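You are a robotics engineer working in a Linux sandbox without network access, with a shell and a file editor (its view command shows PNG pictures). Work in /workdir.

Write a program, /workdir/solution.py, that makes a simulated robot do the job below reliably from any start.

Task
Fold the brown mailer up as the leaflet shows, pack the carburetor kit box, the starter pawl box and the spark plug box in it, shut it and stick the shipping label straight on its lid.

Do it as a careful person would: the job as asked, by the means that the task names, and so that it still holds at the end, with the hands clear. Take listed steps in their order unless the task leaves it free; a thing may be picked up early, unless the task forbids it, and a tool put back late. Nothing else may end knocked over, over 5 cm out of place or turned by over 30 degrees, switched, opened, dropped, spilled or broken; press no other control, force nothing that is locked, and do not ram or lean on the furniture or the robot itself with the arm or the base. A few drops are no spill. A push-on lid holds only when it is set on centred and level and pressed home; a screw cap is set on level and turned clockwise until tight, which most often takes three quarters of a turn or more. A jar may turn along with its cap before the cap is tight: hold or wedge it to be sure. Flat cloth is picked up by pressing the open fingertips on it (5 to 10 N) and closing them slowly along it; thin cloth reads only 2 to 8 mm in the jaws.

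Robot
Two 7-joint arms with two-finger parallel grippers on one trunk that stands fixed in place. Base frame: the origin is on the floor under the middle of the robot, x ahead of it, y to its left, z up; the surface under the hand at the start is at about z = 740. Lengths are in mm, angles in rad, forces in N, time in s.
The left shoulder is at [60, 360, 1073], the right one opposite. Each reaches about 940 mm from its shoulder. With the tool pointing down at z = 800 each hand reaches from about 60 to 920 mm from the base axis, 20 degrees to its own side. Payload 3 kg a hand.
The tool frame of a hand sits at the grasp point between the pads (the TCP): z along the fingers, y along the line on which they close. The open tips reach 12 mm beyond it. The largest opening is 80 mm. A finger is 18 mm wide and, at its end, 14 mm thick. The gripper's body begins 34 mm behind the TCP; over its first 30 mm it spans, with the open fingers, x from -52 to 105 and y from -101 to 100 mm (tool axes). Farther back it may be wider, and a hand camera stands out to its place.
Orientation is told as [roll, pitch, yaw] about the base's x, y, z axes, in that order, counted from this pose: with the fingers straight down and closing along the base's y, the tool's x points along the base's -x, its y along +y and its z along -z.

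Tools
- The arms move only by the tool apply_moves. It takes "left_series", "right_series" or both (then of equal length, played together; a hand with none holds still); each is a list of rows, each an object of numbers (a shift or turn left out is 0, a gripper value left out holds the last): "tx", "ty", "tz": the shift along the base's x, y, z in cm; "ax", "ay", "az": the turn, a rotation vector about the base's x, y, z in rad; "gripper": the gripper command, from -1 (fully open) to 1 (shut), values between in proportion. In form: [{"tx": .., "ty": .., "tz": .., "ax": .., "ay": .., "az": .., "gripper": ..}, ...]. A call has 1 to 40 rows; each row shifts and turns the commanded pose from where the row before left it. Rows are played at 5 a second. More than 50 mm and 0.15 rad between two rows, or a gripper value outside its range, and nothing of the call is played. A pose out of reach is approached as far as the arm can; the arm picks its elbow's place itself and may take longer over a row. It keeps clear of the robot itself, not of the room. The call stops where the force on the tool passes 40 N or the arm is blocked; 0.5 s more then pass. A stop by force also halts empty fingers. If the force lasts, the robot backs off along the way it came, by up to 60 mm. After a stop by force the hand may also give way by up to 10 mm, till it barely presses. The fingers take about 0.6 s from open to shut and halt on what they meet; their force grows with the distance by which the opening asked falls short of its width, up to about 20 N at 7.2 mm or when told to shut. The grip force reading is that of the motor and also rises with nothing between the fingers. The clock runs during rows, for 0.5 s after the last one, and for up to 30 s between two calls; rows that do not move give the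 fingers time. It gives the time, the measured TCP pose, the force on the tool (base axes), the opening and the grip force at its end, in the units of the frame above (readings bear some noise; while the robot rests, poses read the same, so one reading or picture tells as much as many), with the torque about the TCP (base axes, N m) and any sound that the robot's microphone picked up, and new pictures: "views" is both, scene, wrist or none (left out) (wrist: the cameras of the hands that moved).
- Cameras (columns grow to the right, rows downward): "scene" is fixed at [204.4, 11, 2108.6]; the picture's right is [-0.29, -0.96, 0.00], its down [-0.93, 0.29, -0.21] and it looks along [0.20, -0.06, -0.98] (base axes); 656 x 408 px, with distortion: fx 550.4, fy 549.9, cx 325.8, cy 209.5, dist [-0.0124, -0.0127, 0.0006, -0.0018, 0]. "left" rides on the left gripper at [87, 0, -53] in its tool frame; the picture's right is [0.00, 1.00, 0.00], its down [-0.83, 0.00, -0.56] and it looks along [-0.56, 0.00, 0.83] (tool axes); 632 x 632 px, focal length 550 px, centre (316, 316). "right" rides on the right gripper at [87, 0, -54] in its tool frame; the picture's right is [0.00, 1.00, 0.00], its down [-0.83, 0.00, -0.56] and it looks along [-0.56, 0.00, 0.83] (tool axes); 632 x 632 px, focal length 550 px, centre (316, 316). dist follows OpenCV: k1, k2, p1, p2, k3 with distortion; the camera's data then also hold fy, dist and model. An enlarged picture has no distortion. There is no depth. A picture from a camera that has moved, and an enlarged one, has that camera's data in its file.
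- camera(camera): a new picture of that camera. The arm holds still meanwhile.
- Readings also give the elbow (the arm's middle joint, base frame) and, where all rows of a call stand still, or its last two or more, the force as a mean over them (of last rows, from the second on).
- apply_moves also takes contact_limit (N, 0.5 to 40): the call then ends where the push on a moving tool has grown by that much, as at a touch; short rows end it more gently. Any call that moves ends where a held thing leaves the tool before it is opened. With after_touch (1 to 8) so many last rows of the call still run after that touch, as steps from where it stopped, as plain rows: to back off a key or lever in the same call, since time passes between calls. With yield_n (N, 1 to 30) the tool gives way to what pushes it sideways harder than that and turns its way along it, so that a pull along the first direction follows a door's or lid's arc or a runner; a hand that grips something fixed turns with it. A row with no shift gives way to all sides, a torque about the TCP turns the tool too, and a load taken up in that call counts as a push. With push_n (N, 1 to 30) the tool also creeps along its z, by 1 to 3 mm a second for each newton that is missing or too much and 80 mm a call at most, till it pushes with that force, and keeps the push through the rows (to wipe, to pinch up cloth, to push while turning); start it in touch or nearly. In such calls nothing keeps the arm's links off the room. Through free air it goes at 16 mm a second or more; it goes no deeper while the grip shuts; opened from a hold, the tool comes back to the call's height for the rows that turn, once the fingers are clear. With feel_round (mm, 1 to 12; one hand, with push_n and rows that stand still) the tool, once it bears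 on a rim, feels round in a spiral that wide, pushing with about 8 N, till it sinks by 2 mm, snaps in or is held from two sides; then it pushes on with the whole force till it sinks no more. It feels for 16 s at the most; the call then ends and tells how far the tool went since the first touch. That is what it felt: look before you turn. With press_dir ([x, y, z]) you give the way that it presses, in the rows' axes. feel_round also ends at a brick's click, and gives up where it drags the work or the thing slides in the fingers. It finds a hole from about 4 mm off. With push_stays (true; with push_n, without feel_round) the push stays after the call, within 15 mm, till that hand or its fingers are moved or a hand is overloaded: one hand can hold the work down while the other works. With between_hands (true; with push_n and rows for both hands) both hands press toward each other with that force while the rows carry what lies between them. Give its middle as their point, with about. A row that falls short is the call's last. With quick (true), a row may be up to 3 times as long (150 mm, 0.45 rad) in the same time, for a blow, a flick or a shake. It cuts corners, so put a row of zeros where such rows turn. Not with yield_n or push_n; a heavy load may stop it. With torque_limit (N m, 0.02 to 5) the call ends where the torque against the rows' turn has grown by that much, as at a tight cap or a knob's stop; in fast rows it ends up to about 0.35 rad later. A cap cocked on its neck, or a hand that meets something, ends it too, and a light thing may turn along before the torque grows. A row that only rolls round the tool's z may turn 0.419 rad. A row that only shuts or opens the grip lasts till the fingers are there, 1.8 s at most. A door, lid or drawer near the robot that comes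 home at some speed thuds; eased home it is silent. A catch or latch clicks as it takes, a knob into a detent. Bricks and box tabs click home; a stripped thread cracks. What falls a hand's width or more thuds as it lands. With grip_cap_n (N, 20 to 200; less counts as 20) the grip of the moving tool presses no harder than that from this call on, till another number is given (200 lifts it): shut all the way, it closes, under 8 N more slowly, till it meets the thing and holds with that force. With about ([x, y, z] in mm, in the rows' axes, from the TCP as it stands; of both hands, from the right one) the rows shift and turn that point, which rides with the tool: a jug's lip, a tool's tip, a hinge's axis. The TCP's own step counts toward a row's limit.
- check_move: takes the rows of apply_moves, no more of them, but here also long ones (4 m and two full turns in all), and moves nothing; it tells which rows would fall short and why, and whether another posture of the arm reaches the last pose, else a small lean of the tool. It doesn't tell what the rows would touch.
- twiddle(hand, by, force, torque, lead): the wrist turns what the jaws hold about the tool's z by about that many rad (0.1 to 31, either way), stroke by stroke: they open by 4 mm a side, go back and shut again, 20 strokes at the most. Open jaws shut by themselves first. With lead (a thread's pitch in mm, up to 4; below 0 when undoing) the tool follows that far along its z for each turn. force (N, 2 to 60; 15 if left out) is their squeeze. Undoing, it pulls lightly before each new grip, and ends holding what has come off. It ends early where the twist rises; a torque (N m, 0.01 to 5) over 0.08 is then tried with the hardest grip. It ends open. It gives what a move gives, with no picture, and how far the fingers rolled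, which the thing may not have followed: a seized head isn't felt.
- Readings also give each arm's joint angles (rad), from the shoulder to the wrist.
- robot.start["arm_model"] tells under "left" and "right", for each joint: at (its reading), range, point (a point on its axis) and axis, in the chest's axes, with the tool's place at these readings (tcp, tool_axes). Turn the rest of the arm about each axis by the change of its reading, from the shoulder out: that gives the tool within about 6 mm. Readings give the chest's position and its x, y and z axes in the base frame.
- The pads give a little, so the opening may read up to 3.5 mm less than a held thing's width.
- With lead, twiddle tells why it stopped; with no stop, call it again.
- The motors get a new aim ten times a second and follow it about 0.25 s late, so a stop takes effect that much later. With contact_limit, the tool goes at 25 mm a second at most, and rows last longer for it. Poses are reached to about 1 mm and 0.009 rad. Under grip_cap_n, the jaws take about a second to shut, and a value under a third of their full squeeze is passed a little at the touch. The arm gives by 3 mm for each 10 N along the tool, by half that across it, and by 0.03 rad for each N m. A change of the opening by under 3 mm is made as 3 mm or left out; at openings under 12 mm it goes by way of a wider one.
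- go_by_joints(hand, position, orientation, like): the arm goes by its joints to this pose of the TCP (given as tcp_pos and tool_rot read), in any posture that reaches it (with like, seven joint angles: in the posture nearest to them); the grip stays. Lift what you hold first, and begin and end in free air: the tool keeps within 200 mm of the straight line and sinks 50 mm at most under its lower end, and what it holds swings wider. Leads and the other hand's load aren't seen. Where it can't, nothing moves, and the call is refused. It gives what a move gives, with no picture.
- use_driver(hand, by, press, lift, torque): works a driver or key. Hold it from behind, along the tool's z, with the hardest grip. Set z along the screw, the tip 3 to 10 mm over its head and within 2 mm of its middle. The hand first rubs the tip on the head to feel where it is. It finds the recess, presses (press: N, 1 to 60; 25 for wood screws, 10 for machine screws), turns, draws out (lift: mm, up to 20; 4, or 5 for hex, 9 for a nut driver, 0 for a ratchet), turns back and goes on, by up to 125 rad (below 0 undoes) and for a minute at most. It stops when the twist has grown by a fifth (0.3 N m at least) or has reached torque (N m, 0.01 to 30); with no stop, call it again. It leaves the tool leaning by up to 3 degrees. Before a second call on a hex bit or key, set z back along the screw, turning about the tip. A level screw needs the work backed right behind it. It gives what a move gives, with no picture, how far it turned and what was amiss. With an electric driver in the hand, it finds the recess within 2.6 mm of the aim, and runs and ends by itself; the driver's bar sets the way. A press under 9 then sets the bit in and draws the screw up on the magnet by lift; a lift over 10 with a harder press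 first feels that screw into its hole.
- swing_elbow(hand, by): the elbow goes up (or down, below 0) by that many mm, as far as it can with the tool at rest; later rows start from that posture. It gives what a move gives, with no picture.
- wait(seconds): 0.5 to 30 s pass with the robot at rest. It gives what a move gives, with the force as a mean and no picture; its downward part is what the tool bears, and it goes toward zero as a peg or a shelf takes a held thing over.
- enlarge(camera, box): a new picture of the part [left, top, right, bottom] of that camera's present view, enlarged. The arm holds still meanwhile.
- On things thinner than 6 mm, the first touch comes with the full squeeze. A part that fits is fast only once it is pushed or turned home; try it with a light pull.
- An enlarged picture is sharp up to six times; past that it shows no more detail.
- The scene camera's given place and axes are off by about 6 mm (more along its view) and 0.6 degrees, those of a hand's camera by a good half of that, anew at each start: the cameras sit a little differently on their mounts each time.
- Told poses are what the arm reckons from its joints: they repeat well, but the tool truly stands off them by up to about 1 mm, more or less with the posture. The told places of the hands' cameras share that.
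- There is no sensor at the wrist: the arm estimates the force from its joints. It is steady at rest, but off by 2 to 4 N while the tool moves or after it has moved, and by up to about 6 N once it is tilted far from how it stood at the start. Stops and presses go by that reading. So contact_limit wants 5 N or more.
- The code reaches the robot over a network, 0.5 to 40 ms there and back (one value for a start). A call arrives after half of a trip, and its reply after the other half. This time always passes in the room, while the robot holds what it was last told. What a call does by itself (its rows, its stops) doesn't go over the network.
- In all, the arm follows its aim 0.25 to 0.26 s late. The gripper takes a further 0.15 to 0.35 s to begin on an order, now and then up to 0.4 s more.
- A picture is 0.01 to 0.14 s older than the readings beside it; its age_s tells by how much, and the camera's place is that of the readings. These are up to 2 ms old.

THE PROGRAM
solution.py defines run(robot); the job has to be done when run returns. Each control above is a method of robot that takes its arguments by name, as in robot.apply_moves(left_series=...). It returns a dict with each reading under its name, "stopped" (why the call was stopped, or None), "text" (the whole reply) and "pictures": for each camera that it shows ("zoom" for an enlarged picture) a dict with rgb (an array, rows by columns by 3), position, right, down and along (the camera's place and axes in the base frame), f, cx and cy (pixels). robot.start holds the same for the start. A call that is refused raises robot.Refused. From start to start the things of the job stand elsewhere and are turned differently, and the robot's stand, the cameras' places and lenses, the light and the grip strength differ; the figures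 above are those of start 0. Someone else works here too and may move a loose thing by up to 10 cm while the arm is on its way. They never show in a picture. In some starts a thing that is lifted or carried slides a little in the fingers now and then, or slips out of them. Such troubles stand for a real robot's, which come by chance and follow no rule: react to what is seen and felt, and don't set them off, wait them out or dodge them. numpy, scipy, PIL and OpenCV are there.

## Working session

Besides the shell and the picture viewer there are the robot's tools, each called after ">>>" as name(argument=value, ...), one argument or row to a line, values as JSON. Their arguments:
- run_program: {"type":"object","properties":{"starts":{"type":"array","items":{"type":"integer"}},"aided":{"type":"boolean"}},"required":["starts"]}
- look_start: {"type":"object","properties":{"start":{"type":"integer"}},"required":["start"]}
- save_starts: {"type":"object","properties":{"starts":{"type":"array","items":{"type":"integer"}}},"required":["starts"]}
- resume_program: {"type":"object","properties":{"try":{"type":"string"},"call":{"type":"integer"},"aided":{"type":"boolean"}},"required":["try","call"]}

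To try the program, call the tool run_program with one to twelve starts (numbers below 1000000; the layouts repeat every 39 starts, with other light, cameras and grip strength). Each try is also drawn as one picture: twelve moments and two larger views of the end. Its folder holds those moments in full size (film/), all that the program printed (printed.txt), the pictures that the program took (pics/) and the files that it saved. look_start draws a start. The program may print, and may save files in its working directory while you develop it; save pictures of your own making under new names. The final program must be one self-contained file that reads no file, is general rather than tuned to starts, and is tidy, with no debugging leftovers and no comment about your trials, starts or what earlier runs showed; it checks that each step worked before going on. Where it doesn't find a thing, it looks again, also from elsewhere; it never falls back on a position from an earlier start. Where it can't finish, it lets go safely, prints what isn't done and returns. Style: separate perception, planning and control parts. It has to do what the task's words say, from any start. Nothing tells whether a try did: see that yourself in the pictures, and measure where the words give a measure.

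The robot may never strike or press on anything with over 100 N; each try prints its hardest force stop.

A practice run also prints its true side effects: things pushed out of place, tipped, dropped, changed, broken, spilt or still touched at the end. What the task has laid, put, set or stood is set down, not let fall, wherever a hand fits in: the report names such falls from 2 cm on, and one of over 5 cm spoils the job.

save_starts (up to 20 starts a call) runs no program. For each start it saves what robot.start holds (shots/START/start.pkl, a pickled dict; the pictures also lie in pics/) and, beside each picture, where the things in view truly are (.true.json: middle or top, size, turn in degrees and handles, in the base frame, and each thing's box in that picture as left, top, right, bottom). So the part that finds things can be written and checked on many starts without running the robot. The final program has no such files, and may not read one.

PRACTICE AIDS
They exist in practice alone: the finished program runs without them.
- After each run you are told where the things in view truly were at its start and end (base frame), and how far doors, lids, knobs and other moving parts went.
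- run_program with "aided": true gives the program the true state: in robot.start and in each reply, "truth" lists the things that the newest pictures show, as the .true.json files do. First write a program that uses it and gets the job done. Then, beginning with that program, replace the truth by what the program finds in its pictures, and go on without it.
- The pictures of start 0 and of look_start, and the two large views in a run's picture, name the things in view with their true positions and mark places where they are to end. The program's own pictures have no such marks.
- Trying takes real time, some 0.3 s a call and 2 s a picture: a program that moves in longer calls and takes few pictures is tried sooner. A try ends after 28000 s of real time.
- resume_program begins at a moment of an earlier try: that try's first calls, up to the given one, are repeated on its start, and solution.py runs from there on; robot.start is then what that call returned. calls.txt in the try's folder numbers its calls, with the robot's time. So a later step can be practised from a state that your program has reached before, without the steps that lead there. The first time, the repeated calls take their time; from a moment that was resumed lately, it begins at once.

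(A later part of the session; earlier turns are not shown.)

```bash
cd /workdir && cat src/30_planning.py
```

```text
# ======================================================================================
# Planning
# ======================================================================================

TABLE_FRAME = Frame((0, 0), -90)         # the mailer is worked on with its front toward the robot
FREE_DEPTH = 465                         # the leaflet stands behind this much of the table
MIDDLE = vec(0, 60)                      # the flat blank's centre of weight
FOOTPRINT_CELL = 4.0


def rest_pose(hand):
    return TABLE_FRAME.of(hand).pose(390, 510, 230, 90, width=80)


def viewing_pose(hand, target, turn, height=260):
    """A pose within easy reach from which the hand's camera sees the table round a point."""
    ahead = 0.67 * (height + 66) - 100
    pose = Frame(target, -90).of(hand).pose(20 + ahead * sin(turn), -ahead * cos(turn), height, turn, width=80)
    outward = np.clip(-SIDE[hand] * pose.p[1], -40, 440)
    return pose._replace(p=vec(np.clip(pose.p[0], 420 + max(outward - 200, 0) / 3, 700),
                               -SIDE[hand] * outward, pose.p[2]))


def standby_pose(hand, mailer, width):
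    """Beside the mailer and above the feeder, with the camera on the mailer."""
    outward = 250 - SIDE[hand] * mailer.y
    x = max(mailer.x, 60 + np.sqrt(max(430 ** 2 - (340 - outward) ** 2, 0)))
    return TABLE_FRAME.of(hand).pose(outward, x, 175, 90, (6, 0), width)


def leanest(hand, pose_at, lean):
    """The pose for the greatest lean, up to the given one, that the arm can reach."""
    while lean > 0 and slack(hand, pose_at(lean)) < 14:
        lean = max(0, lean - 1)
    return pose_at(lean)


# ---- sliding the flat blank


def footprint_map():
    """The distance from the flat blank's outline, negative inside, on a grid round its middle."""
    mask = np.zeros((200, 200), np.uint8)
    for panel in PANELS.values():
        cv2.fillConvexPoly(mask, np.round((panel.outline - MIDDLE) / FOOTPRINT_CELL + 100).astype(np.int32), 1)
    outside, inside = (cv2.distanceTransform(image, cv2.DIST_L2, 5) for image in (1 - mask, mask))
    return (outside - inside).T * FOOTPRINT_CELL


FOOTPRINT = footprint_map()
BLANK_HULL = cv2.convexHull(np.concatenate([panel.outline for panel in PANELS.values()])
                            .astype(np.float32))[:, 0] - MIDDLE


def place_of(mailer):
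    """A place of the blank is the x and y of its middle, and its yaw."""
    return vec(*mailer.frame.point(*MIDDLE)[:2], mailer.yaw)


def blank_at(place):
    return Mailer.flat(*Frame(place, place[2]).point(*-MIDDLE)[:2], wrap(place[2], -90))


def carried(places, points):
    """Points given from the blank's middle, in the base frame for each place."""
    c, s = cos(places[..., 2:]), sin(places[..., 2:])
    u, v = points.T
    return places[..., :1] + c * u - s * v, places[..., 1:2] + s * u + c * v


def footprint_distance(u, v):
    return FOOTPRINT[tuple(np.clip(axis / FOOTPRINT_CELL + 100.5, 0, 199).astype(int) for axis in (u, v))]


def clearance(places, outline):
    """The gap between the flat blank at each place and a small outline on the table."""
    points = np.concatenate([np.linspace(start, end, 4, endpoint=False)
                             for start, end in zip(outline, np.roll(outline, -1, 0))])
    c, s = cos(places[..., 2:]), sin(places[..., 2:])
    x, y = points[:, 0] - places[..., :1], points[:, 1] - places[..., 1:2]
    return footprint_distance(c * x + s * y, c * y - s * x).min(-1)


def polygon_distance(x, y, outline):
    """A lower bound of the distance of points from a convex outline; negative inside."""
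    gaps = []
    for start, end in zip(outline, np.roll(outline, -1, 0)):
        normal = unit((end - start)[::-1] * (1, -1))
        normal *= np.sign(normal @ (start - outline.mean(0)))
        gaps.append((x - start[0]) * normal[0] + (y - start[1]) * normal[1])
    return np.max(gaps, 0)


def outline_gap(one, other):
    """A lower bound of the gap between two convex outlines; negative where they overlap."""
    def rim(outline):
        return np.linspace(outline, np.roll(outline, -1, 0), 8, endpoint=False).reshape(-1, 2).T

    return min(polygon_distance(*rim(one), other).min(), polygon_distance(*rim(other), one).min())


class WorkPlaces(NamedTuple):
    """The mailer's x and y for the front wall, for the back wall, for the sides, and from the packing on."""

    front: tuple
    back: tuple
    sides: tuple
    packing: tuple

    @property
    def swept(self):
        stops = [place_of(Mailer.flat(*place, -90)) for place in self[:3]]
        return np.r_[np.linspace(*stops[:2], 3), np.linspace(*stops[1:], 6)]

    def gap(self, box):
        """How far a box is from where the mailer will go, and from the room that the left hand needs."""
        room = (Frame(self.back, -90).outline(rectangle(-225, 0, 255, 305)),
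                Frame(self.packing, -90).outline(rectangle(-215, 215, -110, 260)))
        return min(clearance(self.swept, box.outline).min(), *(outline_gap(box.outline, area) for area in room))


def plan_work_places(edge, feeder, present_y):
    """The front wall has to overhang the table, and the right hand needs room beside the feeder."""
    back = np.clip(430, edge + 70, edge + 100)
    least_y = max(np.clip(present_y, -50, 0), np.interp(back, (430, 520), (-50, 60)))
    options = []
    for y, farther, aside in itertools.product(np.arange(least_y, least_y + 240, 20), range(0, 161, 20), (0, 30, 60)):
        x = back + farther
        cramped = 360 - np.hypot(x - 145, 234 - abs(y + aside))
        places = WorkPlaces((edge + 100, y), (back, y), (x, y + aside),
                            (min(x, max(edge + 75, 440)), np.clip(-40, y + aside - 110, y + aside)))
        options.append((y + aside + farther / 3 + 10 * max(cramped, 0) + 10 * max(x - 520, 0), places))
    for _, places in sorted(options):
        room = [Frame(places.sides, -90).outline(area)
                for area in (rectangle(0, 326, -110, 150), rectangle(0, 405, -22, 22))]
        if min(clearance(places.swept, feeder).min(), *(outline_gap(area, feeder) for area in room)) > 14:
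            return places
    raise Failed("there is no room to work beside the label feeder")


def boxes_in_the_way(paths, work, boxes):
    """For each box and each path, whether it would be run into, there or later on."""
    return np.array([(clearance(paths, box.outline).min(-1) < 14) | (work.gap(box) < 22) for box in boxes])


def plan_slide(start, work, edge, feeder, boxes):
    """Places that take the blank to the table's edge, round the feeder and round most boxes."""
    goal = place_of(Mailer.flat(*work.front, -90))
    shortest = wrap(goal[2] - start[2])
    turns = [shortest] + [shortest - 360 * np.sign(shortest)] * int(abs(shortest) > 110)
    shares = [(0, 1), (0, 0), (1, 1), (0, 0.5), (0.5, 1), (0.5, 0.5)]
    stations = [(start[:2] + goal[:2]) / 2, start[:2],
                *itertools.product(np.arange(edge + 60, edge + 320, 25), np.arange(-240, 280, 25))]
    corners = np.array([[start, (*station, start[2] + turn * early), (*station, start[2] + turn * late),
                         (*goal[:2], start[2] + turn)]
                        for turn in turns for early, late in shares for station in stations])

    def sampled(corners, counts):
        return np.concatenate([np.linspace(corners[..., leg, :], corners[..., leg + 1, :], count + 1, axis=-2)[..., 1:, :]
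                               for leg, count in enumerate(counts)], -2)

    paths = sampled(corners, (8, 4 + int(max(map(abs, turns)) / 14), 8))
    reach, present = carried(paths, BLANK_HULL)[0], carried(start, BLANK_HULL)[0]
    trespass = np.max([min(16, clearance(start, feeder) - 2) - clearance(paths, feeder),
                       reach.max(-1) - max(edge + FREE_DEPTH, present.max() + 3),
                       min(180, present.min() - 3) - reach.min(-1),
                       min(edge + 50, start[0] - 3) - paths[..., 0]], 0).max(-1)
    legs = np.linalg.norm(np.diff(corners, axis=1) * (1, 1, 2.5), axis=2)
    best = np.argmin(legs.sum(1) + 100 * np.maximum(trespass, 0) + 300 * boxes_in_the_way(paths, work, boxes).sum(0))
    return np.r_[[start], sampled(corners[best], np.ceil(legs[best] / 12).astype(int))]


def plan_stroke(path, edge, feeder):
    """Two points of the blank to press on, and for how many places of the path they serve."""
    best = (-1, -np.inf, None)
    for u, v, angle in itertools.product(range(-60, 61, 30), range(-60, 61, 30), range(0, 360, 15)):
        points = vec(u, v) + np.outer((-120, 120), (cos(angle), sin(angle)))
        skew = wrap(path[:, 2] + angle + 90)
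        if abs(skew[0]) > 46 or footprint_distance(*points.T).max() > -16:
            continue
        x, y = carried(path, points)
        hand = np.array([(0, -100), (0, -50), (0, 0), (0, 50), (0, 100), (55, 0), (105, 0)])
        right = carried(np.c_[x[:, 1], y[:, 1], skew - 90], hand)
        fits = ((abs(skew) < 46) & (x.min(1) > max(edge + 18, 300)) & (x.max(1) < min(edge + 400, 790))
                & (y[:, 0] > -130) & (y[:, 1] < 130) & (polygon_distance(*right, feeder).min(1) > 34))
        count = int(np.argmin(np.r_[fits, False]))
        merit = -np.hypot(u, v) - abs(skew[:max(count, 1)]).max()
        if (count, merit) > best[:2]:
            best = (count, merit, (points, angle))
    return best[0], best[2]


def pressing_poses(place, grasp, height):
    """Both hands on their points of the blank."""
    points, angle = grasp
    yaw = wrap(place[2] + angle, -90)
    return {hand: Frame((x, y), yaw).of(hand).pose(0, 0, height, 90)
            for hand, x, y in zip(HANDS, *carried(place, points))}


# ---- the small boxes


def plan_parking(box, others, path, work, edge):
    """The nearest free spot for a box, out of the way; None if there is none."""
    spots = [box._replace(x=x, y=y) for x in np.arange(edge + 70, min(edge + 390, 790), 20)
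             for y in np.arange(160, 561, 20) if np.hypot(x - 60, y - 360) > 380]
    for spot in sorted(spots, key=lambda spot: np.hypot(spot.x - box.x, spot.y - box.y)):
        if (all(outline_gap(spot.outline, other.outline) > 40 for other in others)
                and min(clearance(path, spot.outline).min(), work.gap(spot)) > 38):
            return spot
    return None


def box_grasp(hand, box, above, opening):
    """The fingers round the top of a box, `above` higher and `opening` wider than it."""
    shoulder = vec(60, -360 * SIDE[hand], box.floor)
    facing = bearing(box.x - shoulder[0], box.y - shoulder[1]) + 15 * SIDE[hand]
    frame = Frame((box.x, box.y), wrap(box.yaw, facing, 180) - 90, height=box.floor)
    inward = unit(frame.local(shoulder)[:2])
    height, width = box.size[2] - 10, box.size[1] + opening
    return leanest(hand, lambda upright: frame.pose(0, 0, height, 0, inward * (20 - upright), width), 20) + above * Z


def round_the_lid(hand, mailer, start, end):
    """The way from one pose to another that keeps to the side of the open mailer."""
    beside = -SIDE[hand] * max(265 - SIDE[hand] * mailer.y, *(-SIDE[hand] * pose.p[1] for pose in (start, end)))
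    if max(start.p[0], end.p[0]) < mailer.x + 30:
        return [end]
    return [pose._replace(p=vec(max(pose.p[0], 440), beside, pose.p[2])) for pose in (start, end)] + [end]


# where the boxes go: across the mailer, lean of the hand, height of the fingertips
PACKING = {"carburetor kit box": (-40, 12, 16.5),
           "starter pawl box": (44, -12, 15.5),
           "spark plug box": (4, 0, 25.5)}


def packing_pose(frame, name, above, width):
    u, lean, height = PACKING[name]
    return frame.pose(u, 4, height + above, 0, (lean, 0), width)


# ---- the front and back walls; `end` is -1 for the front one and 1 for the back one


def behind(frame, end, distance, height, lean, up=0, width=14):
    """Fingers side by side outside a wall, their leading edge (`up` from the tips) at a place."""
    return frame.pose(0, end * distance, height, 180, (0, end * lean), width, (-9 * end, 0, TIP - up))


def under_front_wall(frame, angle):
    """The free edge of the front wall rides on the sides of the fingers."""
    return behind(frame, -1, WALL_CREASE + 64.1 * cos(angle), 64.1 * sin(angle), np.interp(angle, (0, 18), (28, 33)),
                  np.interp(angle, (0, 52), (13, 9)))


def on_wall(frame, end, angle):
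    """The fingertips push on the outside of a wall."""
    lean = np.interp(angle, (55, 120), (35, 44)) if end < 0 else np.interp(angle, (125, 145), (40, 38))
    off = CARD / 2 + max(0, 18 * sin(lean + angle - 180))
    return behind(frame, end, WALL_CREASE + 56 * cos(angle) + off * sin(angle),
                  CARD / 2 + 56 * sin(angle) - off * cos(angle), lean)


def wall_pinch(frame, width, roll=0, height=36):
    """The fingers round the front wall; `roll` tips the mailer about its side crease under this hand."""
    return frame.pose(SIDE_CREASE - 33 * cos(roll) + height * sin(roll), -WALL_CREASE - height * sin(5),
                      33 * sin(roll) + height * cos(roll), 90, (17 + roll, -5), width)


def tipping_blank(frame, pinch, angle):
    """The right hand's pinch with the blank tipped onto its far right corner."""
    pivot, turn = frame.point(142, 219), rotation(frame.way(-0.55, 0.83), angle)
    return Pose.from_axes("right", pivot + turn @ (pinch.p - pivot), turn @ pinch.axes, pinch.width)


def scoop(frame, u, height):
    """The outer pad of the open left hand, slanted like a shovel, beside the tuck flap."""
    return frame.pose(u, 277, height, 180, (38, 0), 80, (0, 40, TIP))


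def scoop_swing(frame, angle):
    """The pad carries the tuck flap round the back crease, and gets behind it on the way."""
    radius = np.interp(angle, (10, 55, 75, 105), (211, 213, 204, 199))
    u = np.interp(angle, (55, 80), (82, 62))
    sideways = np.interp(angle, (11, 25, 60, 90), (38, 48, 48, 25))
    return leanest("left", lambda away: frame.pose(
        u, WALL_CREASE + radius * cos(angle), CARD / 2 + radius * sin(angle), 180, (sideways, away), 80,
        (-9, 40, TIP - np.interp(angle, (11, 25, 60, 90), (28, 25, 25, 12)))), np.interp(angle, (25, 60), (0, 32)))


def behind_flap(frame, angle):
    return leanest("left", lambda lean: behind(frame, 1, WALL_CREASE + 212 * cos(angle), 212 * sin(angle), lean), 35)


def way_behind_lid(frame, folds):
    """Down behind the half-raised lid to the foot of the back wall."""
    wall, lid = folds["back wall"], folds["back wall"] + folds["lid"]
    hinge = vec(WALL_CREASE + WALL * cos(wall), WALL * sin(wall))
    up, out = vec(cos(lid), sin(lid)), vec(sin(lid), -cos(lid))
    foot = (30 - hinge[1] + 55 * up[0]) / up[1]
    return [leanest("left", lambda lean: behind(frame, 1, *hinge + along * up + gap * out, lean), 35)
            for along, gap in ((152, 62), (97, 60), (foot, 55))]


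# ---- the ears


def on_ear(frame, end, wall, angle, gap=0):
    """A finger on the outside of an ear, for the angles of its wall and of the ear itself."""
    up, inward = vec(0, end * cos(wall), sin(wall)), vec(0, -end * sin(wall), cos(wall))
    along, outside = cos(angle) * X + sin(angle) * inward, sin(angle) * X - cos(angle) * inward
    touch = (vec(EAR_CREASE, end * WALL_CREASE, CARD / 2) + (34 - 38 * cos(wall) * sin(angle)) * up
             + np.interp(angle, (90, 130), (41, 47)) * along + (CARD / 2 + gap) * outside)
    if end < 0:
        turn = np.interp(angle, (60, 150), (0, -18))
        half = FINGER * abs(sin(angle - turn)) + 9 * abs(cos(angle - turn))
        return frame.pose(*(touch + half * outside)[:2], 35, turn)
    lean, swing = np.interp(angle, (0, 30, 60, 100, 150), (30, 19, 11, 9, 14)), np.clip(angle, 0, 90)
    return frame.pose(*(touch - (touch[2] - 35) * np.radians(lean) * along)[:2], 35, 90 - swing,
                      lean * vec(cos(swing), -sin(swing)), 80, (np.interp(angle, (85, 100), (0, -9)), -40, TIP))


def strip_holder(frame, height):
    return frame.pose(185, 0, height, 90, (18, 0), 80)


def on_ear_top(frame, wall, above=0):
    """A fingertip on the top edge of a folded back ear, for the angle of the back wall."""
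    return frame.pose(96.5, WALL_CREASE + 60.3 * cos(wall) - 33 * sin(wall) - 2,
                      CARD / 2 + 60.3 * sin(wall) + 33 * cos(wall) + above, 0, (0, -8), 80, (0, 46.6, TIP))


# ---- the side walls


def under_strip(frame, u, height):
    return frame.pose(u, 0, height, 0, (20, 0), 36, (0, 18 + FINGER, TIP - 16))


def on_side(frame, outer, top, inner, radius, lean, width=None, sink=0):
    """The inner finger on the inner wall, `radius` from its crease, for the strip's three angles.

    Without a width, the other finger backs the outer wall.
    """
    def way(angle):
        return vec(cos(angle), sin(angle))

    slope = outer + top + inner
    crease = vec(SIDE_CREASE, CARD / 2) + 65 * way(outer) + 6.5 * way(outer + top)
    if slope < 90 - lean:
        touch, face, up = crease + 61.8 * way(slope), FINGER, 61.8 - radius
    else:
        touch, face, up = crease + radius * way(slope) + CARD / 2 * way(slope - 90), FINGER * (slope < 180 - lean), 0
    if width is None:
        width = (101.9 + touch[1] * cos(outer) - touch[0]) / cos(lean)
    return frame.pose(touch[0], 0, touch[1] - sink, 0, (lean, 0), width, (0, width / 2 + face, TIP - up))


# arguments of on_side; the rolling comes in parts, each with its length of row
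SIDE_RAISING = ((35, 8, 7, 46, 20, 36), (45, 13, 12, 46, 20, 36))
SIDE_CREASING = ((60, 15, 15, 44, 18, 36), (80, 20, 15, 42, 12, 36), (60, 13, 12, 44, 18, 36),
                 (40, 9, 9, 46, 20, 36), (32, 6, 6, 46, 20, 36))
SIDE_ROLLING = (
    (7, ((60, 20, 15, 44, 20, 42), (75, 30, 15, 42, 22, 49), (85, 44, 14, 40, 24, 49), (88, 57, 15, 40, 24, 49),
         (89.5, 68, 27, 40, 24))),
    (7, [(89.5, 72, 25, radius, 24) for radius in (33, 26, 19, 13, 9, 9, 9)]),
    (3, [(89.5, 86, 25, 9, 21, None, 1.5)] + [(89.5, 100, 28, 9, 18, None, 3)] * 11),
    (5, ((89.5, 100, 45, 16, 12, None, 2), (89.5, 98, 56, 28, 5, None, 1), (89.5, 94, 65, 41, 0))))


def round_side(frame, height, width):
    """The fingers round a doubled side wall."""
    return frame.pose(100.9 - max(width, 9.3) / 2, 0, height, width=width)


# ---- the lid


class Lid:
    """The lid's hinge, its way up from there, its inward normal and its flap's crease."""

    def __init__(self, wall, slope):
        self.wall, self.slope = wall, slope
        self.hinge = vec(0, WALL_CREASE + WALL * cos(wall), CARD / 2 + WALL * sin(wall))
        self.up, self.inward = vec(0, cos(slope), sin(slope)), vec(0, -sin(slope), cos(slope))
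        self.crease = self.hinge + LID * self.up

    @classmethod
    def of(cls, mailer):
        return cls(mailer.folds["back wall"], mailer.folds["back wall"] + mailer.folds["lid"])

    def at(self, slope):
        return Lid(self.wall, slope)


def flap_pinch(frame, lid, flap, radius, width):
    """The fingers round the tuck flap, `radius` from its crease."""
    way = vec(0, cos(lid.slope + flap), sin(lid.slope + flap))
    return frame.aimed(lid.crease + radius * way + 50 * X, -way * cos(15) - X * sin(15),
                       (0, -way[2], way[1]), width)


def on_wing(frame, lid, angle, back=0):
    """A finger on the outside of a lid wing."""
    def ways(angle):
        return cos(angle) * X + sin(angle) * lid.inward, sin(angle) * X - cos(angle) * lid.inward

    (along, outside), (hand_along, hand_outside) = ways(angle), ways(np.clip(angle, 0, 90))
    lean = np.interp(angle, (0, 90, 150), (18, 28, 52))
    fingers = -cos(lean) * lid.up - sin(lean) * hand_along
    touch = (lid.hinge + WING_CREASE * X + 72 * lid.up + np.interp(angle, (90, 130), (41, 46)) * along
             + CARD / 2 * outside)
    return frame.aimed(touch - back * fingers, fingers, -hand_outside, 30,
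                       (np.interp(angle, (85, 100), (0, -9)), -15, TIP))


def rim_holder(frame, height):
    return frame.pose(95.5, -5, height, 90, (22, 0), 60, (-9, 0, TIP))


def peg(frame, lid, flap, loose=0, back=0):
    """One fingertip on the tuck flap and one on the lid, which keeps the flap folded."""
    rake = np.interp(lid.slope, (55, 90, 120, 160), (0, 18, 33, 38))
    spread = 180 - flap - rake
    way = vec(0, cos(lid.slope + flap), sin(lid.slope + flap))
    fingers = vec(0, cos(lid.slope + 180 - rake), sin(lid.slope + 180 - rake))
    width = 34 * sin(spread) + max(0, 34 * cos(spread)) * np.tan(np.radians(rake)) + 3.4 + loose
    back += max(0, -FINGER * np.tan(np.radians(90 - spread)))
    touch = lid.crease + 34 * way + CARD / 2 * vec(0, way[2], -way[1]) + 15 * X
    return frame.aimed(touch - back * fingers, fingers, (0, fingers[2], -fingers[1]), width, (0, width / 2, TIP))


def on_lid(frame, v, height, lean=0):
    """The back fingertip on the lid."""
    return frame.pose(15, v, height, 90, (0, -lean), 56, (0, -28, TIP))


# ---- the label


class Nip(NamedTuple):
    """How the right hand holds the label: its lean toward the free end, and its skew in the pads' plane."""

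    lean: float
    skew: float

    def pose(self, frame, v, height, width=0):
        """The pose with the tip of the lower pad at a place in the label's frame."""
        up = vec(0, -sin(self.lean), cos(self.lean))
        return frame.aimed((0, v, height), -cos(self.skew) * up - sin(self.skew) * X, (0, -up[2], up[1]),
                           width, (0, width / 2, TIP))


def plan_nip(arm, label):
    """The way of holding the label that keeps the arm's joints well within their ranges."""
    def merit(nip):
        joints = arm.posture(nip.pose(label, -40, -13), 45)
        raised = nip.pose(label, -20, 120)
        return (min(arm.ease(joints, nip.pose(label, -40, -13)), arm.ease(arm.reach(joints, raised), raised), 0.22)
                - abs(nip.lean - 45) / 200 - abs(nip.skew) / 250)

    return max((Nip(lean, skew) for lean in (45, 38) for skew in (0, -20, 20)), key=merit)
```

```bash
cd /workdir && cat src/40_control.py src/28_eyes.py src/22_track.py src/25_things.py src/90_dev.py
```

```text
# ======================================================================================
# Control
# ======================================================================================

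DOWNWARD = {"press_dir": [0, 0, -1]}


class Dropped(Failed):
    """What a hand carried has left its fingers."""


class Arms:
    """Moves the hands through poses and keeps the newest readings."""

    def __init__(self, robot):
        self.robot = robot
        self.readings = dict(robot.start)
        chest = vec(*robot.start["chest position"])
        self.kinematics = {hand: Kinematics(robot.start["arm_model"][hand], hand, chest) for hand in HANDS}
        self.aim = {hand: self.pose(hand) for hand in HANDS}

    def call(self, control, **arguments):
        reply = getattr(self.robot, control)(**arguments)
        self.readings.update(reply)
        return reply

    def pose(self, hand):
        axes = Rotation.from_euler("xyz", self.readings[f"{hand}_tool_rot"]).as_matrix() @ FINGERS_DOWN
        return Pose.from_axes(hand, self.readings[f"{hand}_tcp_pos"], axes, self.width(hand))

    def width(self, hand):
        return self.readings[f"{hand}_grip_width"]

    def force(self, hand):
        return vec(*self.readings[f"{hand}_wrist_force"])

    def joints(self, hand):
        return vec(*self.readings[f"{hand}_joint angles"])

    def wait(self, seconds):
        self.call("wait", seconds=seconds)

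    def resume_from_measured(self, hand):
        self.aim[hand] = self.pose(hand).grip(self.aim[hand].width)

    def _rows(self, paths, step, turn):
        """The poses of each hand, row by row, beginning with the present ones."""
        rows = {hand: [self.aim[hand]] for hand in paths}
        for index in range(max(map(len, paths.values()))):
            legs = {hand: (rows[hand][-1], path[min(index, len(path) - 1)]) for hand, path in paths.items()}
            count = max(1, *(int(np.ceil(share - 1e-6)) for start, end in legs.values() for share in (
                np.linalg.norm(end.p - start.p) / step,
                np.linalg.norm([end.yaw - start.yaw, *(end.lean - start.lean)]) / turn)))
            for hand, (start, end) in legs.items():
                rows[hand] += [start.toward(end, (row + 1) / count) for row in range(count)]
        return rows

    @staticmethod
    def _series(poses):
        return [dict(zip(("tx", "ty", "tz", "ax", "ay", "az", "gripper"), map(float, (
            *(end.p - start.p) / 10, *Rotation.from_matrix(end.axes @ start.axes.T).as_rotvec(),
            np.clip(1 - end.width / 40, -1, 1))))) for start, end in zip(poses, poses[1:])]

    def move(self, paths, step=40, turn=8, carrying=False, **options):
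        """Play a list of poses for each given hand; returns the last reply.

        A stop raises Failed, unless it is the touch that `contact_limit` asks for.
        """
        rows = self._rows(paths, step, turn)
        while True:
            played = {hand: poses[:41] for hand, poses in rows.items()}
            reply = self.call("apply_moves", **{f"{hand}_series": self._series(poses)
                                                for hand, poses in played.items()}, **options)
            stop = reply["stopped"] or ""
            short = "out of reach" in reply["text"]
            for hand, poses in played.items():
                self.aim[hand] = poses[-1]
                if stop or short or "push_n" in options:
                    self.resume_from_measured(hand)
            if "left the tool" in stop:
                if carrying:
                    raise Dropped(stop)
                done = int(stop.split("row ")[1].split()[0])
                return self.move({hand: poses[min(done, len(poses) - 1):] for hand, poses in rows.items()},
                                 step, turn, **options)
            if stop and "contact_limit" not in options:
                raise Failed(stop)
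            if short and any(np.linalg.norm(self.aim[hand].p - played[hand][-1].p) > 12 for hand in rows):
                raise Failed("a pose is out of reach")
            rows = {hand: poses[40:] for hand, poses in rows.items()}
            if stop or any(len(poses) < 2 for poses in rows.values()):
                return reply

    def go(self, hand, *poses, **options):
        return self.move({hand: poses}, **options)

    def grip(self, hand, width, rows=4, **options):
        return self.go(hand, *[self.aim[hand].grip(width)] * rows, **options)

    def lift(self, hand, height):
        self.go(hand, self.aim[hand] + 12 * Z, self.aim[hand] + height * Z, step=30)
        self.resume_from_measured(hand)

    def hold_down(self, hand, force, rows=12):
        """Press straight down from close above, and keep pressing while the other hand works."""
        options = dict(push_n=force, push_stays=True, **DOWNWARD)
        self.go(hand, *[self.aim[hand]] * rows, **options)
        self.go(hand, *[self.aim[hand] + self.force(hand) * vec(0.35, 0.35, 0)] * 4, **options)
        if self.force(hand)[2] < force / 2:
            raise Failed(f"the {hand} hand finds nothing to press on")

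    def _by_joints(self, hand, pose, joints):
        angles = Rotation.from_matrix(pose.axes @ FINGERS_DOWN).as_euler("xyz")
        try:
            reply = self.call("go_by_joints", hand=hand, position=pose.p.tolist(),
                              orientation=angles.tolist(), like=joints.tolist())
        except self.robot.Refused:
            return False
        self.aim[hand] = pose.grip(self.aim[hand].width)
        if reply["stopped"]:
            self.resume_from_measured(hand)
            raise Failed(reply["stopped"])
        return True

    def unfold(self, hand, pose, swivel=45):
        """Go from any posture to a pose high in free air, with the elbow out."""
        joints = self.kinematics[hand].posture(pose, swivel)
        for share in (0.5, 1.0):
            if self._by_joints(hand, pose, joints):
                break
            self.go(hand, self.aim[hand].toward(pose, share))
        else:
            self._by_joints(hand, pose, joints)

    def travel(self, hand, *path, swivel=45, ready_for=None):
        """Go through free air along the poses, into a posture that suits the last one or `ready_for`."""
        if abs(path[-1].width - self.aim[hand].width) > 0.5:
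            self.grip(hand, path[-1].width, 1)
        poses = [self.aim[hand]]
        for end in path:
            start = poses[-1]
            count = int(max(6, np.linalg.norm(end.p - start.p) / 15, abs(end.yaw - start.yaw) / 6))
            poses += [start.toward(end, (index + 1) / count) for index in range(count)]
        arm = self.kinematics[hand]
        goal = arm.reach(arm.posture(ready_for or path[-1], swivel), path[-1])
        for pose, joints in arm.route(self.joints(hand), poses, goal):
            if not self._by_joints(hand, pose, joints):
                self.go(hand, pose.grip(self.aim[hand].width))


class Eyes:
    """Takes pictures, and knows each camera's colour cast and mounting error."""

    def __init__(self, arms):
        self.arms = arms
        self.errors = {camera: np.zeros(6) for camera in CAMERA_SPREAD}
        self.tones = {}
        self.overview = None

    def _view(self, camera, picture):
        mount = np.eye(3) if camera == "scene" else self.arms.pose(camera).axes
        view = View(camera, picture, mount, robot_spheres(self.arms))
        if camera not in self.tones:
            self.tones[camera] = table_tone(view).astype(np.float32)
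        view.tone -= self.tones[camera]
        view.correct(self.errors[camera])
        return view

    def take(self, camera):
        view = self._view(camera, self.arms.call("camera", camera=camera)["pictures"][camera])
        if camera == "scene":
            self.overview = view
        return view

    def close_up(self, points, margin=50):
        """The part of the scene camera's view around some points, enlarged."""
        pixels = self.overview.project(np.concatenate([points + margin * way for way in (X, -X, Y, -Y)]))
        size = np.array(self.overview.clear.shape[::-1])
        low = np.clip(pixels.min(0), 0, size - 40)
        box = [int(edge) for edge in (*low, *np.clip(pixels.max(0), low + 40, size))]
        return self._view("scene", self.arms.call("enlarge", camera="scene", box=box)["pictures"]["zoom"])

    def around(self, mailer):
        return [self.close_up(mailer.corners), self.take("left"), self.take("right")]

    def calibrate(self, views, blank):
        """Fit the cameras' errors to views of the flat blank; returns the blank, or None."""
        errors = dict(self.errors)
        blank, found = fit_outline(views, blank, {}, errors, (25, 12, 6, 3, 3))
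        if found < 0.7:
            return None
        self.errors = errors
        return blank


def track_mailer(views, expected, worked):
    spread = {name: 12 if name in worked else 3 for name, angle in expected.folds.items() if name in worked or abs(angle) > 5}
    mailer, found = fit_outline(views, expected, spread)
    return mailer if found > 0.4 else None


def box_pixels(view, name):
    """Where the picture has the colour of the named box."""
    red, green, blue = np.moveaxis(view.tone, -1, 0)
    match = {"carburetor kit box": (red - green < -0.2) & (green - blue < -0.28) & (blue > -1.5),
             "starter pawl box": (red - green > 0.4) & (red - 2 * green + blue > 0.3) & (red > -1.5),
             "spark plug box": (green - blue > 0.55) & (2 * green - red - blue > 0.42) & (red > -1.2)}[name]
    return cv2.morphologyEx(match.astype(np.uint8), cv2.MORPH_CLOSE, np.ones((3, 3)))


def fit_box(view, contour, name, floor):
    """The box whose outline best fits a contour, on whichever face it lies, and the misfit in mm."""
    compass = np.array([(cos(angle), sin(angle)) for angle in range(0, 360, 12)]).T
    extents = (contour @ compass).max(0) + 0.5
    (x, y), sides, yaw = cv2.minAreaRect(view.ground(contour, floor + 12)[:, :2].astype(np.float32))
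    scale = view.focal[0] / view.depth(vec(x, y, floor))
    length, width, height = BOX_SIZES[name]
    fits = []
    for size, unlikely in (((length, width, height), 0), ((length, height, width), 0.7),
                           ((width, height, length), 0.7)):
        fit = least_squares(
            lambda place: ((view.project(Box(*place, size, floor).corners) @ compass).max(0) - extents) / scale,
            (x, y, yaw + 90 * (sides[1] > sides[0])), loss="soft_l1", max_nfev=12)
        fits.append((Box(*fit.x, size, floor), abs(fit.fun).mean() + unlikely))
    return min(fits, key=lambda fit: fit[1])


def find_box(views, name, edge, floor=TABLE, tolerance=1.5):
    """The named box from the view that shows it best; None if no view shows it well."""
    sightings = []
    for view in views:
        for contour in cv2.findContours(box_pixels(view, name), cv2.RETR_EXTERNAL, cv2.CHAIN_APPROX_SIMPLE)[0]:
            contour = cv2.convexHull(contour)[:, 0].astype(float)
            on_table = view.ground(contour, floor + 12)[:, :2].astype(np.float32)
            x, y = on_table.mean(0)
            if 700 < cv2.contourArea(on_table) < 9000 and edge < x < edge + 620 and abs(y) < 600:
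                box, misfit = fit_box(view, contour, name, floor)
                pixel = view.depth(box.corners[0]) / view.focal[0]
                hidden = view.sample(view.clear, view.project(box.corners)[None]).min() < 0.9
                if misfit < tolerance + pixel and not (hidden and box.size != BOX_SIZES[name]):
                    sightings.append((misfit + pixel / 2 + 2 * hidden, box))
    return min(sightings, key=lambda sighting: sighting[0])[1] if sightings else None


def label_rim(inset):
    """A template that is 1 just inside the label's edge and -1 just outside."""
    return [(LABEL + np.sign(LABEL) * grow, weight) for grow, weight in ((inset, -1), (0, 1), (-inset, 0))]


def refine_label(views, images, guess, reach, turn):
    """The label near a guess, in images where it is lighter than what is around it; or None."""
    frame, score = guess, 0
    for cell, span, yaws in ((2.0, reach, np.arange(-turn, turn + 1, 3)), (0.7, 4, np.arange(-2.5, 2.6, 0.5))):
        xs, ys = (np.arange(middle - span - 72, middle + span + 72, cell) for middle in frame.origin[:2])
        evidence = merged_map(views, images, xs, ys, guess.origin[2])
        x, y, yaw, score = best_match(evidence, label_rim(2 * cell + 1.5), xs, ys, frame.yaw + yaws)
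        frame = Frame((x, y), yaw, height=guess.origin[2])
    return frame if score > 0.2 else None


def lightness(view):
    return np.clip(view.tone[..., 1] / 0.4, -1.5, 1.5)


def find_label(views):
    """The label on its dark feeder; its frame's v points from the free end to the feeder."""
    xs, ys = np.arange(280, 1000, 4.0), np.arange(-680, 100, 4.0)
    images = [lightness(view) for view in views]
    evidence = merged_map(views, images, xs, ys, FEEDER_TOP)
    x, y, yaw, score = best_match(evidence, [(FEEDER, -1), (LABEL, 1)], xs, ys, range(-180, 180, 8))
    if score < 0.55:
        return None
    return refine_label(views, images, Frame((x, y), yaw, height=FEEDER_TOP), 15, 15)


# ---- development shim
import pickle, base64, zlib, traceback, sys, time
np.set_printoptions(precision=1, suppress=True, linewidth=220)
def short(n): return n.replace('left ','L').replace('right ','R').replace(' wall','').replace('wall ','').replace('front ear','fe').replace('back ear','be').replace('lid wing','wg').replace(' flap','')
class Tap:
    def __init__(s, robot, n=0, T=None):
        s.r = robot; s.n = n; s.Refused = robot.Refused; s.start = dict(robot.start); s.T = T or {}; s.trace = []; s.log = open('log.txt', 'w'); s.note('start', robot.start)
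    def say(s, *a): print(f'#{s.n} {s.clock:.0f}s', *a, file=s.log, flush=True)
    def note(s, name, r, kw={}):
        s.clock = r.get('clock', getattr(s, '__dict__').get('clock', 0)); f = sys._getframe(2); L = []
        while f:
            if isinstance(f.f_locals.get('self'), Workplace): L.append(f'{f.f_code.co_name}:{f.f_lineno}')
            f = f.f_back
        now = {t['name'].replace('brown mailer ', ''): {**t, 'n': s.n} for t in r.get('truth') or []}; s.T.update(now)
        notes = [l[:120] for l in r.get('text', '').split('\n') if l.startswith('heard') or 'out of reach' in l] + ([f"STOP {r['stopped'][:150]}"] if r.get('stopped') else [])
        s.trace.append(dict(n=s.n, call=name, at=L, truth=now, notes=notes, hands=[h for h in HANDS if h + '_series' in kw or kw.get('hand') == h], **{k: v for k, v in r.items() if k.startswith(('left', 'right', 'clock'))}))
        if notes: s.say(L[:1], *notes)
        return r
    def __getattr__(s, name):
        def f(**kw):
            s.n += 1
            try: return s.note(name, getattr(s.r, name)(**kw), kw)
            except s.Refused as e: s.say('REFUSED', name, kw.get('hand'), np.array(kw.get('position', 0)), str(e)[:160]); raise
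        return f
def true_mailer(T, old=None):
    m = T['brown mailer']; folds = dict(old.folds) if old else dict.fromkeys(CREASES, 0.)
    folds.update({k: T[k]['now'] for k in CREASES if k in T})
    M = Mailer(*m['centre'][:2], m['yaw'], folds); new = [k for k in CREASES if k in T and T[k].get('n') == m.get('n')]
    def res(v):
        pl = Mailer(*v, folds).placements(); r = [v[0] - M.x, v[1] - M.y, v[2] - M.yaw]
        for k in new:
            R, t = pl[k]; a = np.array(T[k]['axis']); d = R[:, :2] @ PANELS[k].pivot + t - T[k]['pivot']; w = R[:, :2] @ PANELS[k].axis
            if PANELS[k].parent == 'base' or max(abs(f) for f in folds.values()) < 2:
                r += list(np.cross(a, w)[2:] * 100)
                mid = np.array(PANELS[k].pivot, float)
                if k.startswith(('left','right')): mid[1] = {'ont ear': -94, 'ack ear': 94, 'id wing': 184}.get(k[-7:], 0)
                r += [np.cross(R[:, :2] @ mid + t - T[k]['pivot'], w)[2]]
        return r
    return Mailer(*least_squares(res, M[:3]).x, folds)

def describe(m): return f'{m.x:.1f} {m.y:.1f} {m.yaw:.1f} ' + ' '.join(f'{short(k)}={v:.0f}' for k, v in m.folds.items() if abs(v) > 1.5)
class DevEyes(Eyes):
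    def _view(s, camera, picture):
        v = super()._view(camera, picture)
        v.raw = (camera, {**picture, 'rgb': cv2.imencode('.jpg', picture['rgb'][..., ::-1], [1, 97, cv2.IMWRITE_JPEG_SAMPLING_FACTOR, cv2.IMWRITE_JPEG_SAMPLING_FACTOR_444])[1]}, v.mount, robot_spheres(s.arms))
        s.shots.append((s.arms.robot.n, v.raw)); return v
real_track = track_mailer
def run(robot):
    global track_mailer
    now = robot.start if 'left_tcp_pos' in robot.start else robot.wait(seconds=0.5)
    state = min(STATES, key=lambda st: np.linalg.norm(vec(*st['tcp']) - now['left_tcp_pos']) + np.linalg.norm(vec(*st['tcp2']) - now['right_tcp_pos']) + abs(st['clock'] - now['clock']) / 10 * (st['clock'] > 0)) if now['clock'] > 1 else None
    tap = Tap(robot, *((state['n'] + (now is not robot.start), state['T']) if state else ()))
    if state: tap.start.update({**now, **state['start']})
    job = Job(tap); job.eyes = eyes = DevEyes(job.arms); eyes.shots = []; looks = []; states = []
    if state:
        job.mailer = Mailer(*state['mailer']); job.edge = state['edge']; job.label = Frame(*state['label'], height=FEEDER_TOP); job.places = state['places'] and WorkPlaces(*state['places'])
        job.boxes = {k: Box(*b) for k, b in state['boxes'].items()}; job.packed = {k: Box(*b) for k, b in state['packed'].items()}; eyes.errors, eyes.tones = state['errors'], state['tones']
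        job.arms.aim = {h: Pose(*p) for h, p in state['aim'].items()}; eyes.take('scene')
    def track(views, expected, worked, *more):
        T = {k: t for k, t in tap.T.items() if t['n'] >= tap.n - len(views) + 1}
        true = true_mailer({'brown mailer': tap.T['brown mailer'], **T}, expected) if T else None
        seen = None if TRUTH == 2 else real_track(views, expected, worked, *more)
        looks.append(dict(n=tap.n, step=step, views=[v.raw for v in views], expected=tuple(expected), worked=worked, true=true and tuple(true), listed=list(T), errors=dict(eyes.errors), tones=dict(eyes.tones)))
        tap.say('true' if true else 'seen', describe(true or seen) if true or seen else None, *(['| miss', vec(*seen[:3]) - true[:3], {short(k): round(seen.folds[k] - true.folds[k]) for k in CREASES if k in T and abs(seen.folds[k] - true.folds[k]) > 3}] if seen and true else ['| LOST'] if TRUTH < 2 and not seen else []))
        return true if TRUTH and true else seen
    track_mailer = track
    def wrapped(i, name, f):
        def g():
            nonlocal step
            step = i; tap.say(f'--- {i} {name}'); m = job
            if i: states.append(dict(step=i, n=tap.n, clock=tap.clock, tcp=m.arms.readings['left_tcp_pos'], tcp2=m.arms.readings['right_tcp_pos'], T=dict(tap.T), start={k: tap.start[k] for k in ('arm_model', 'chest position')}, mailer=tuple(m.mailer), edge=m.edge, label=(m.label.origin, m.label.yaw), places=m.places and tuple(m.places), boxes={k: tuple(b) for k, b in m.boxes.items()}, packed={k: tuple(b) for k, b in m.packed.items()}, errors=eyes.errors, tones=eyes.tones, aim={h: tuple(p) for h, p in m.arms.aim.items()}))
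            try: f()
            except Failed as e: tap.say('FAILED', e); raise
        return g
    step = 0; steps = [(n, wrapped(i, n, f)) for i, (n, f) in enumerate(job.steps())][state['step'] if state else 0:UNTIL]
    try: print('undone', [n for n, _ in carry_out(job, steps)][:1], f'{tap.clock:.0f}s')
    except Exception: print(traceback.format_exc()[-600:])
    pickle.dump(dict(trace=tap.trace, looks=looks, shots=eyes.shots, errors=eyes.errors, tones=eyes.tones, edge=job.edge), open('dump.pkl', 'wb')); pickle.dump(states, open('states.pkl', 'wb'))
```

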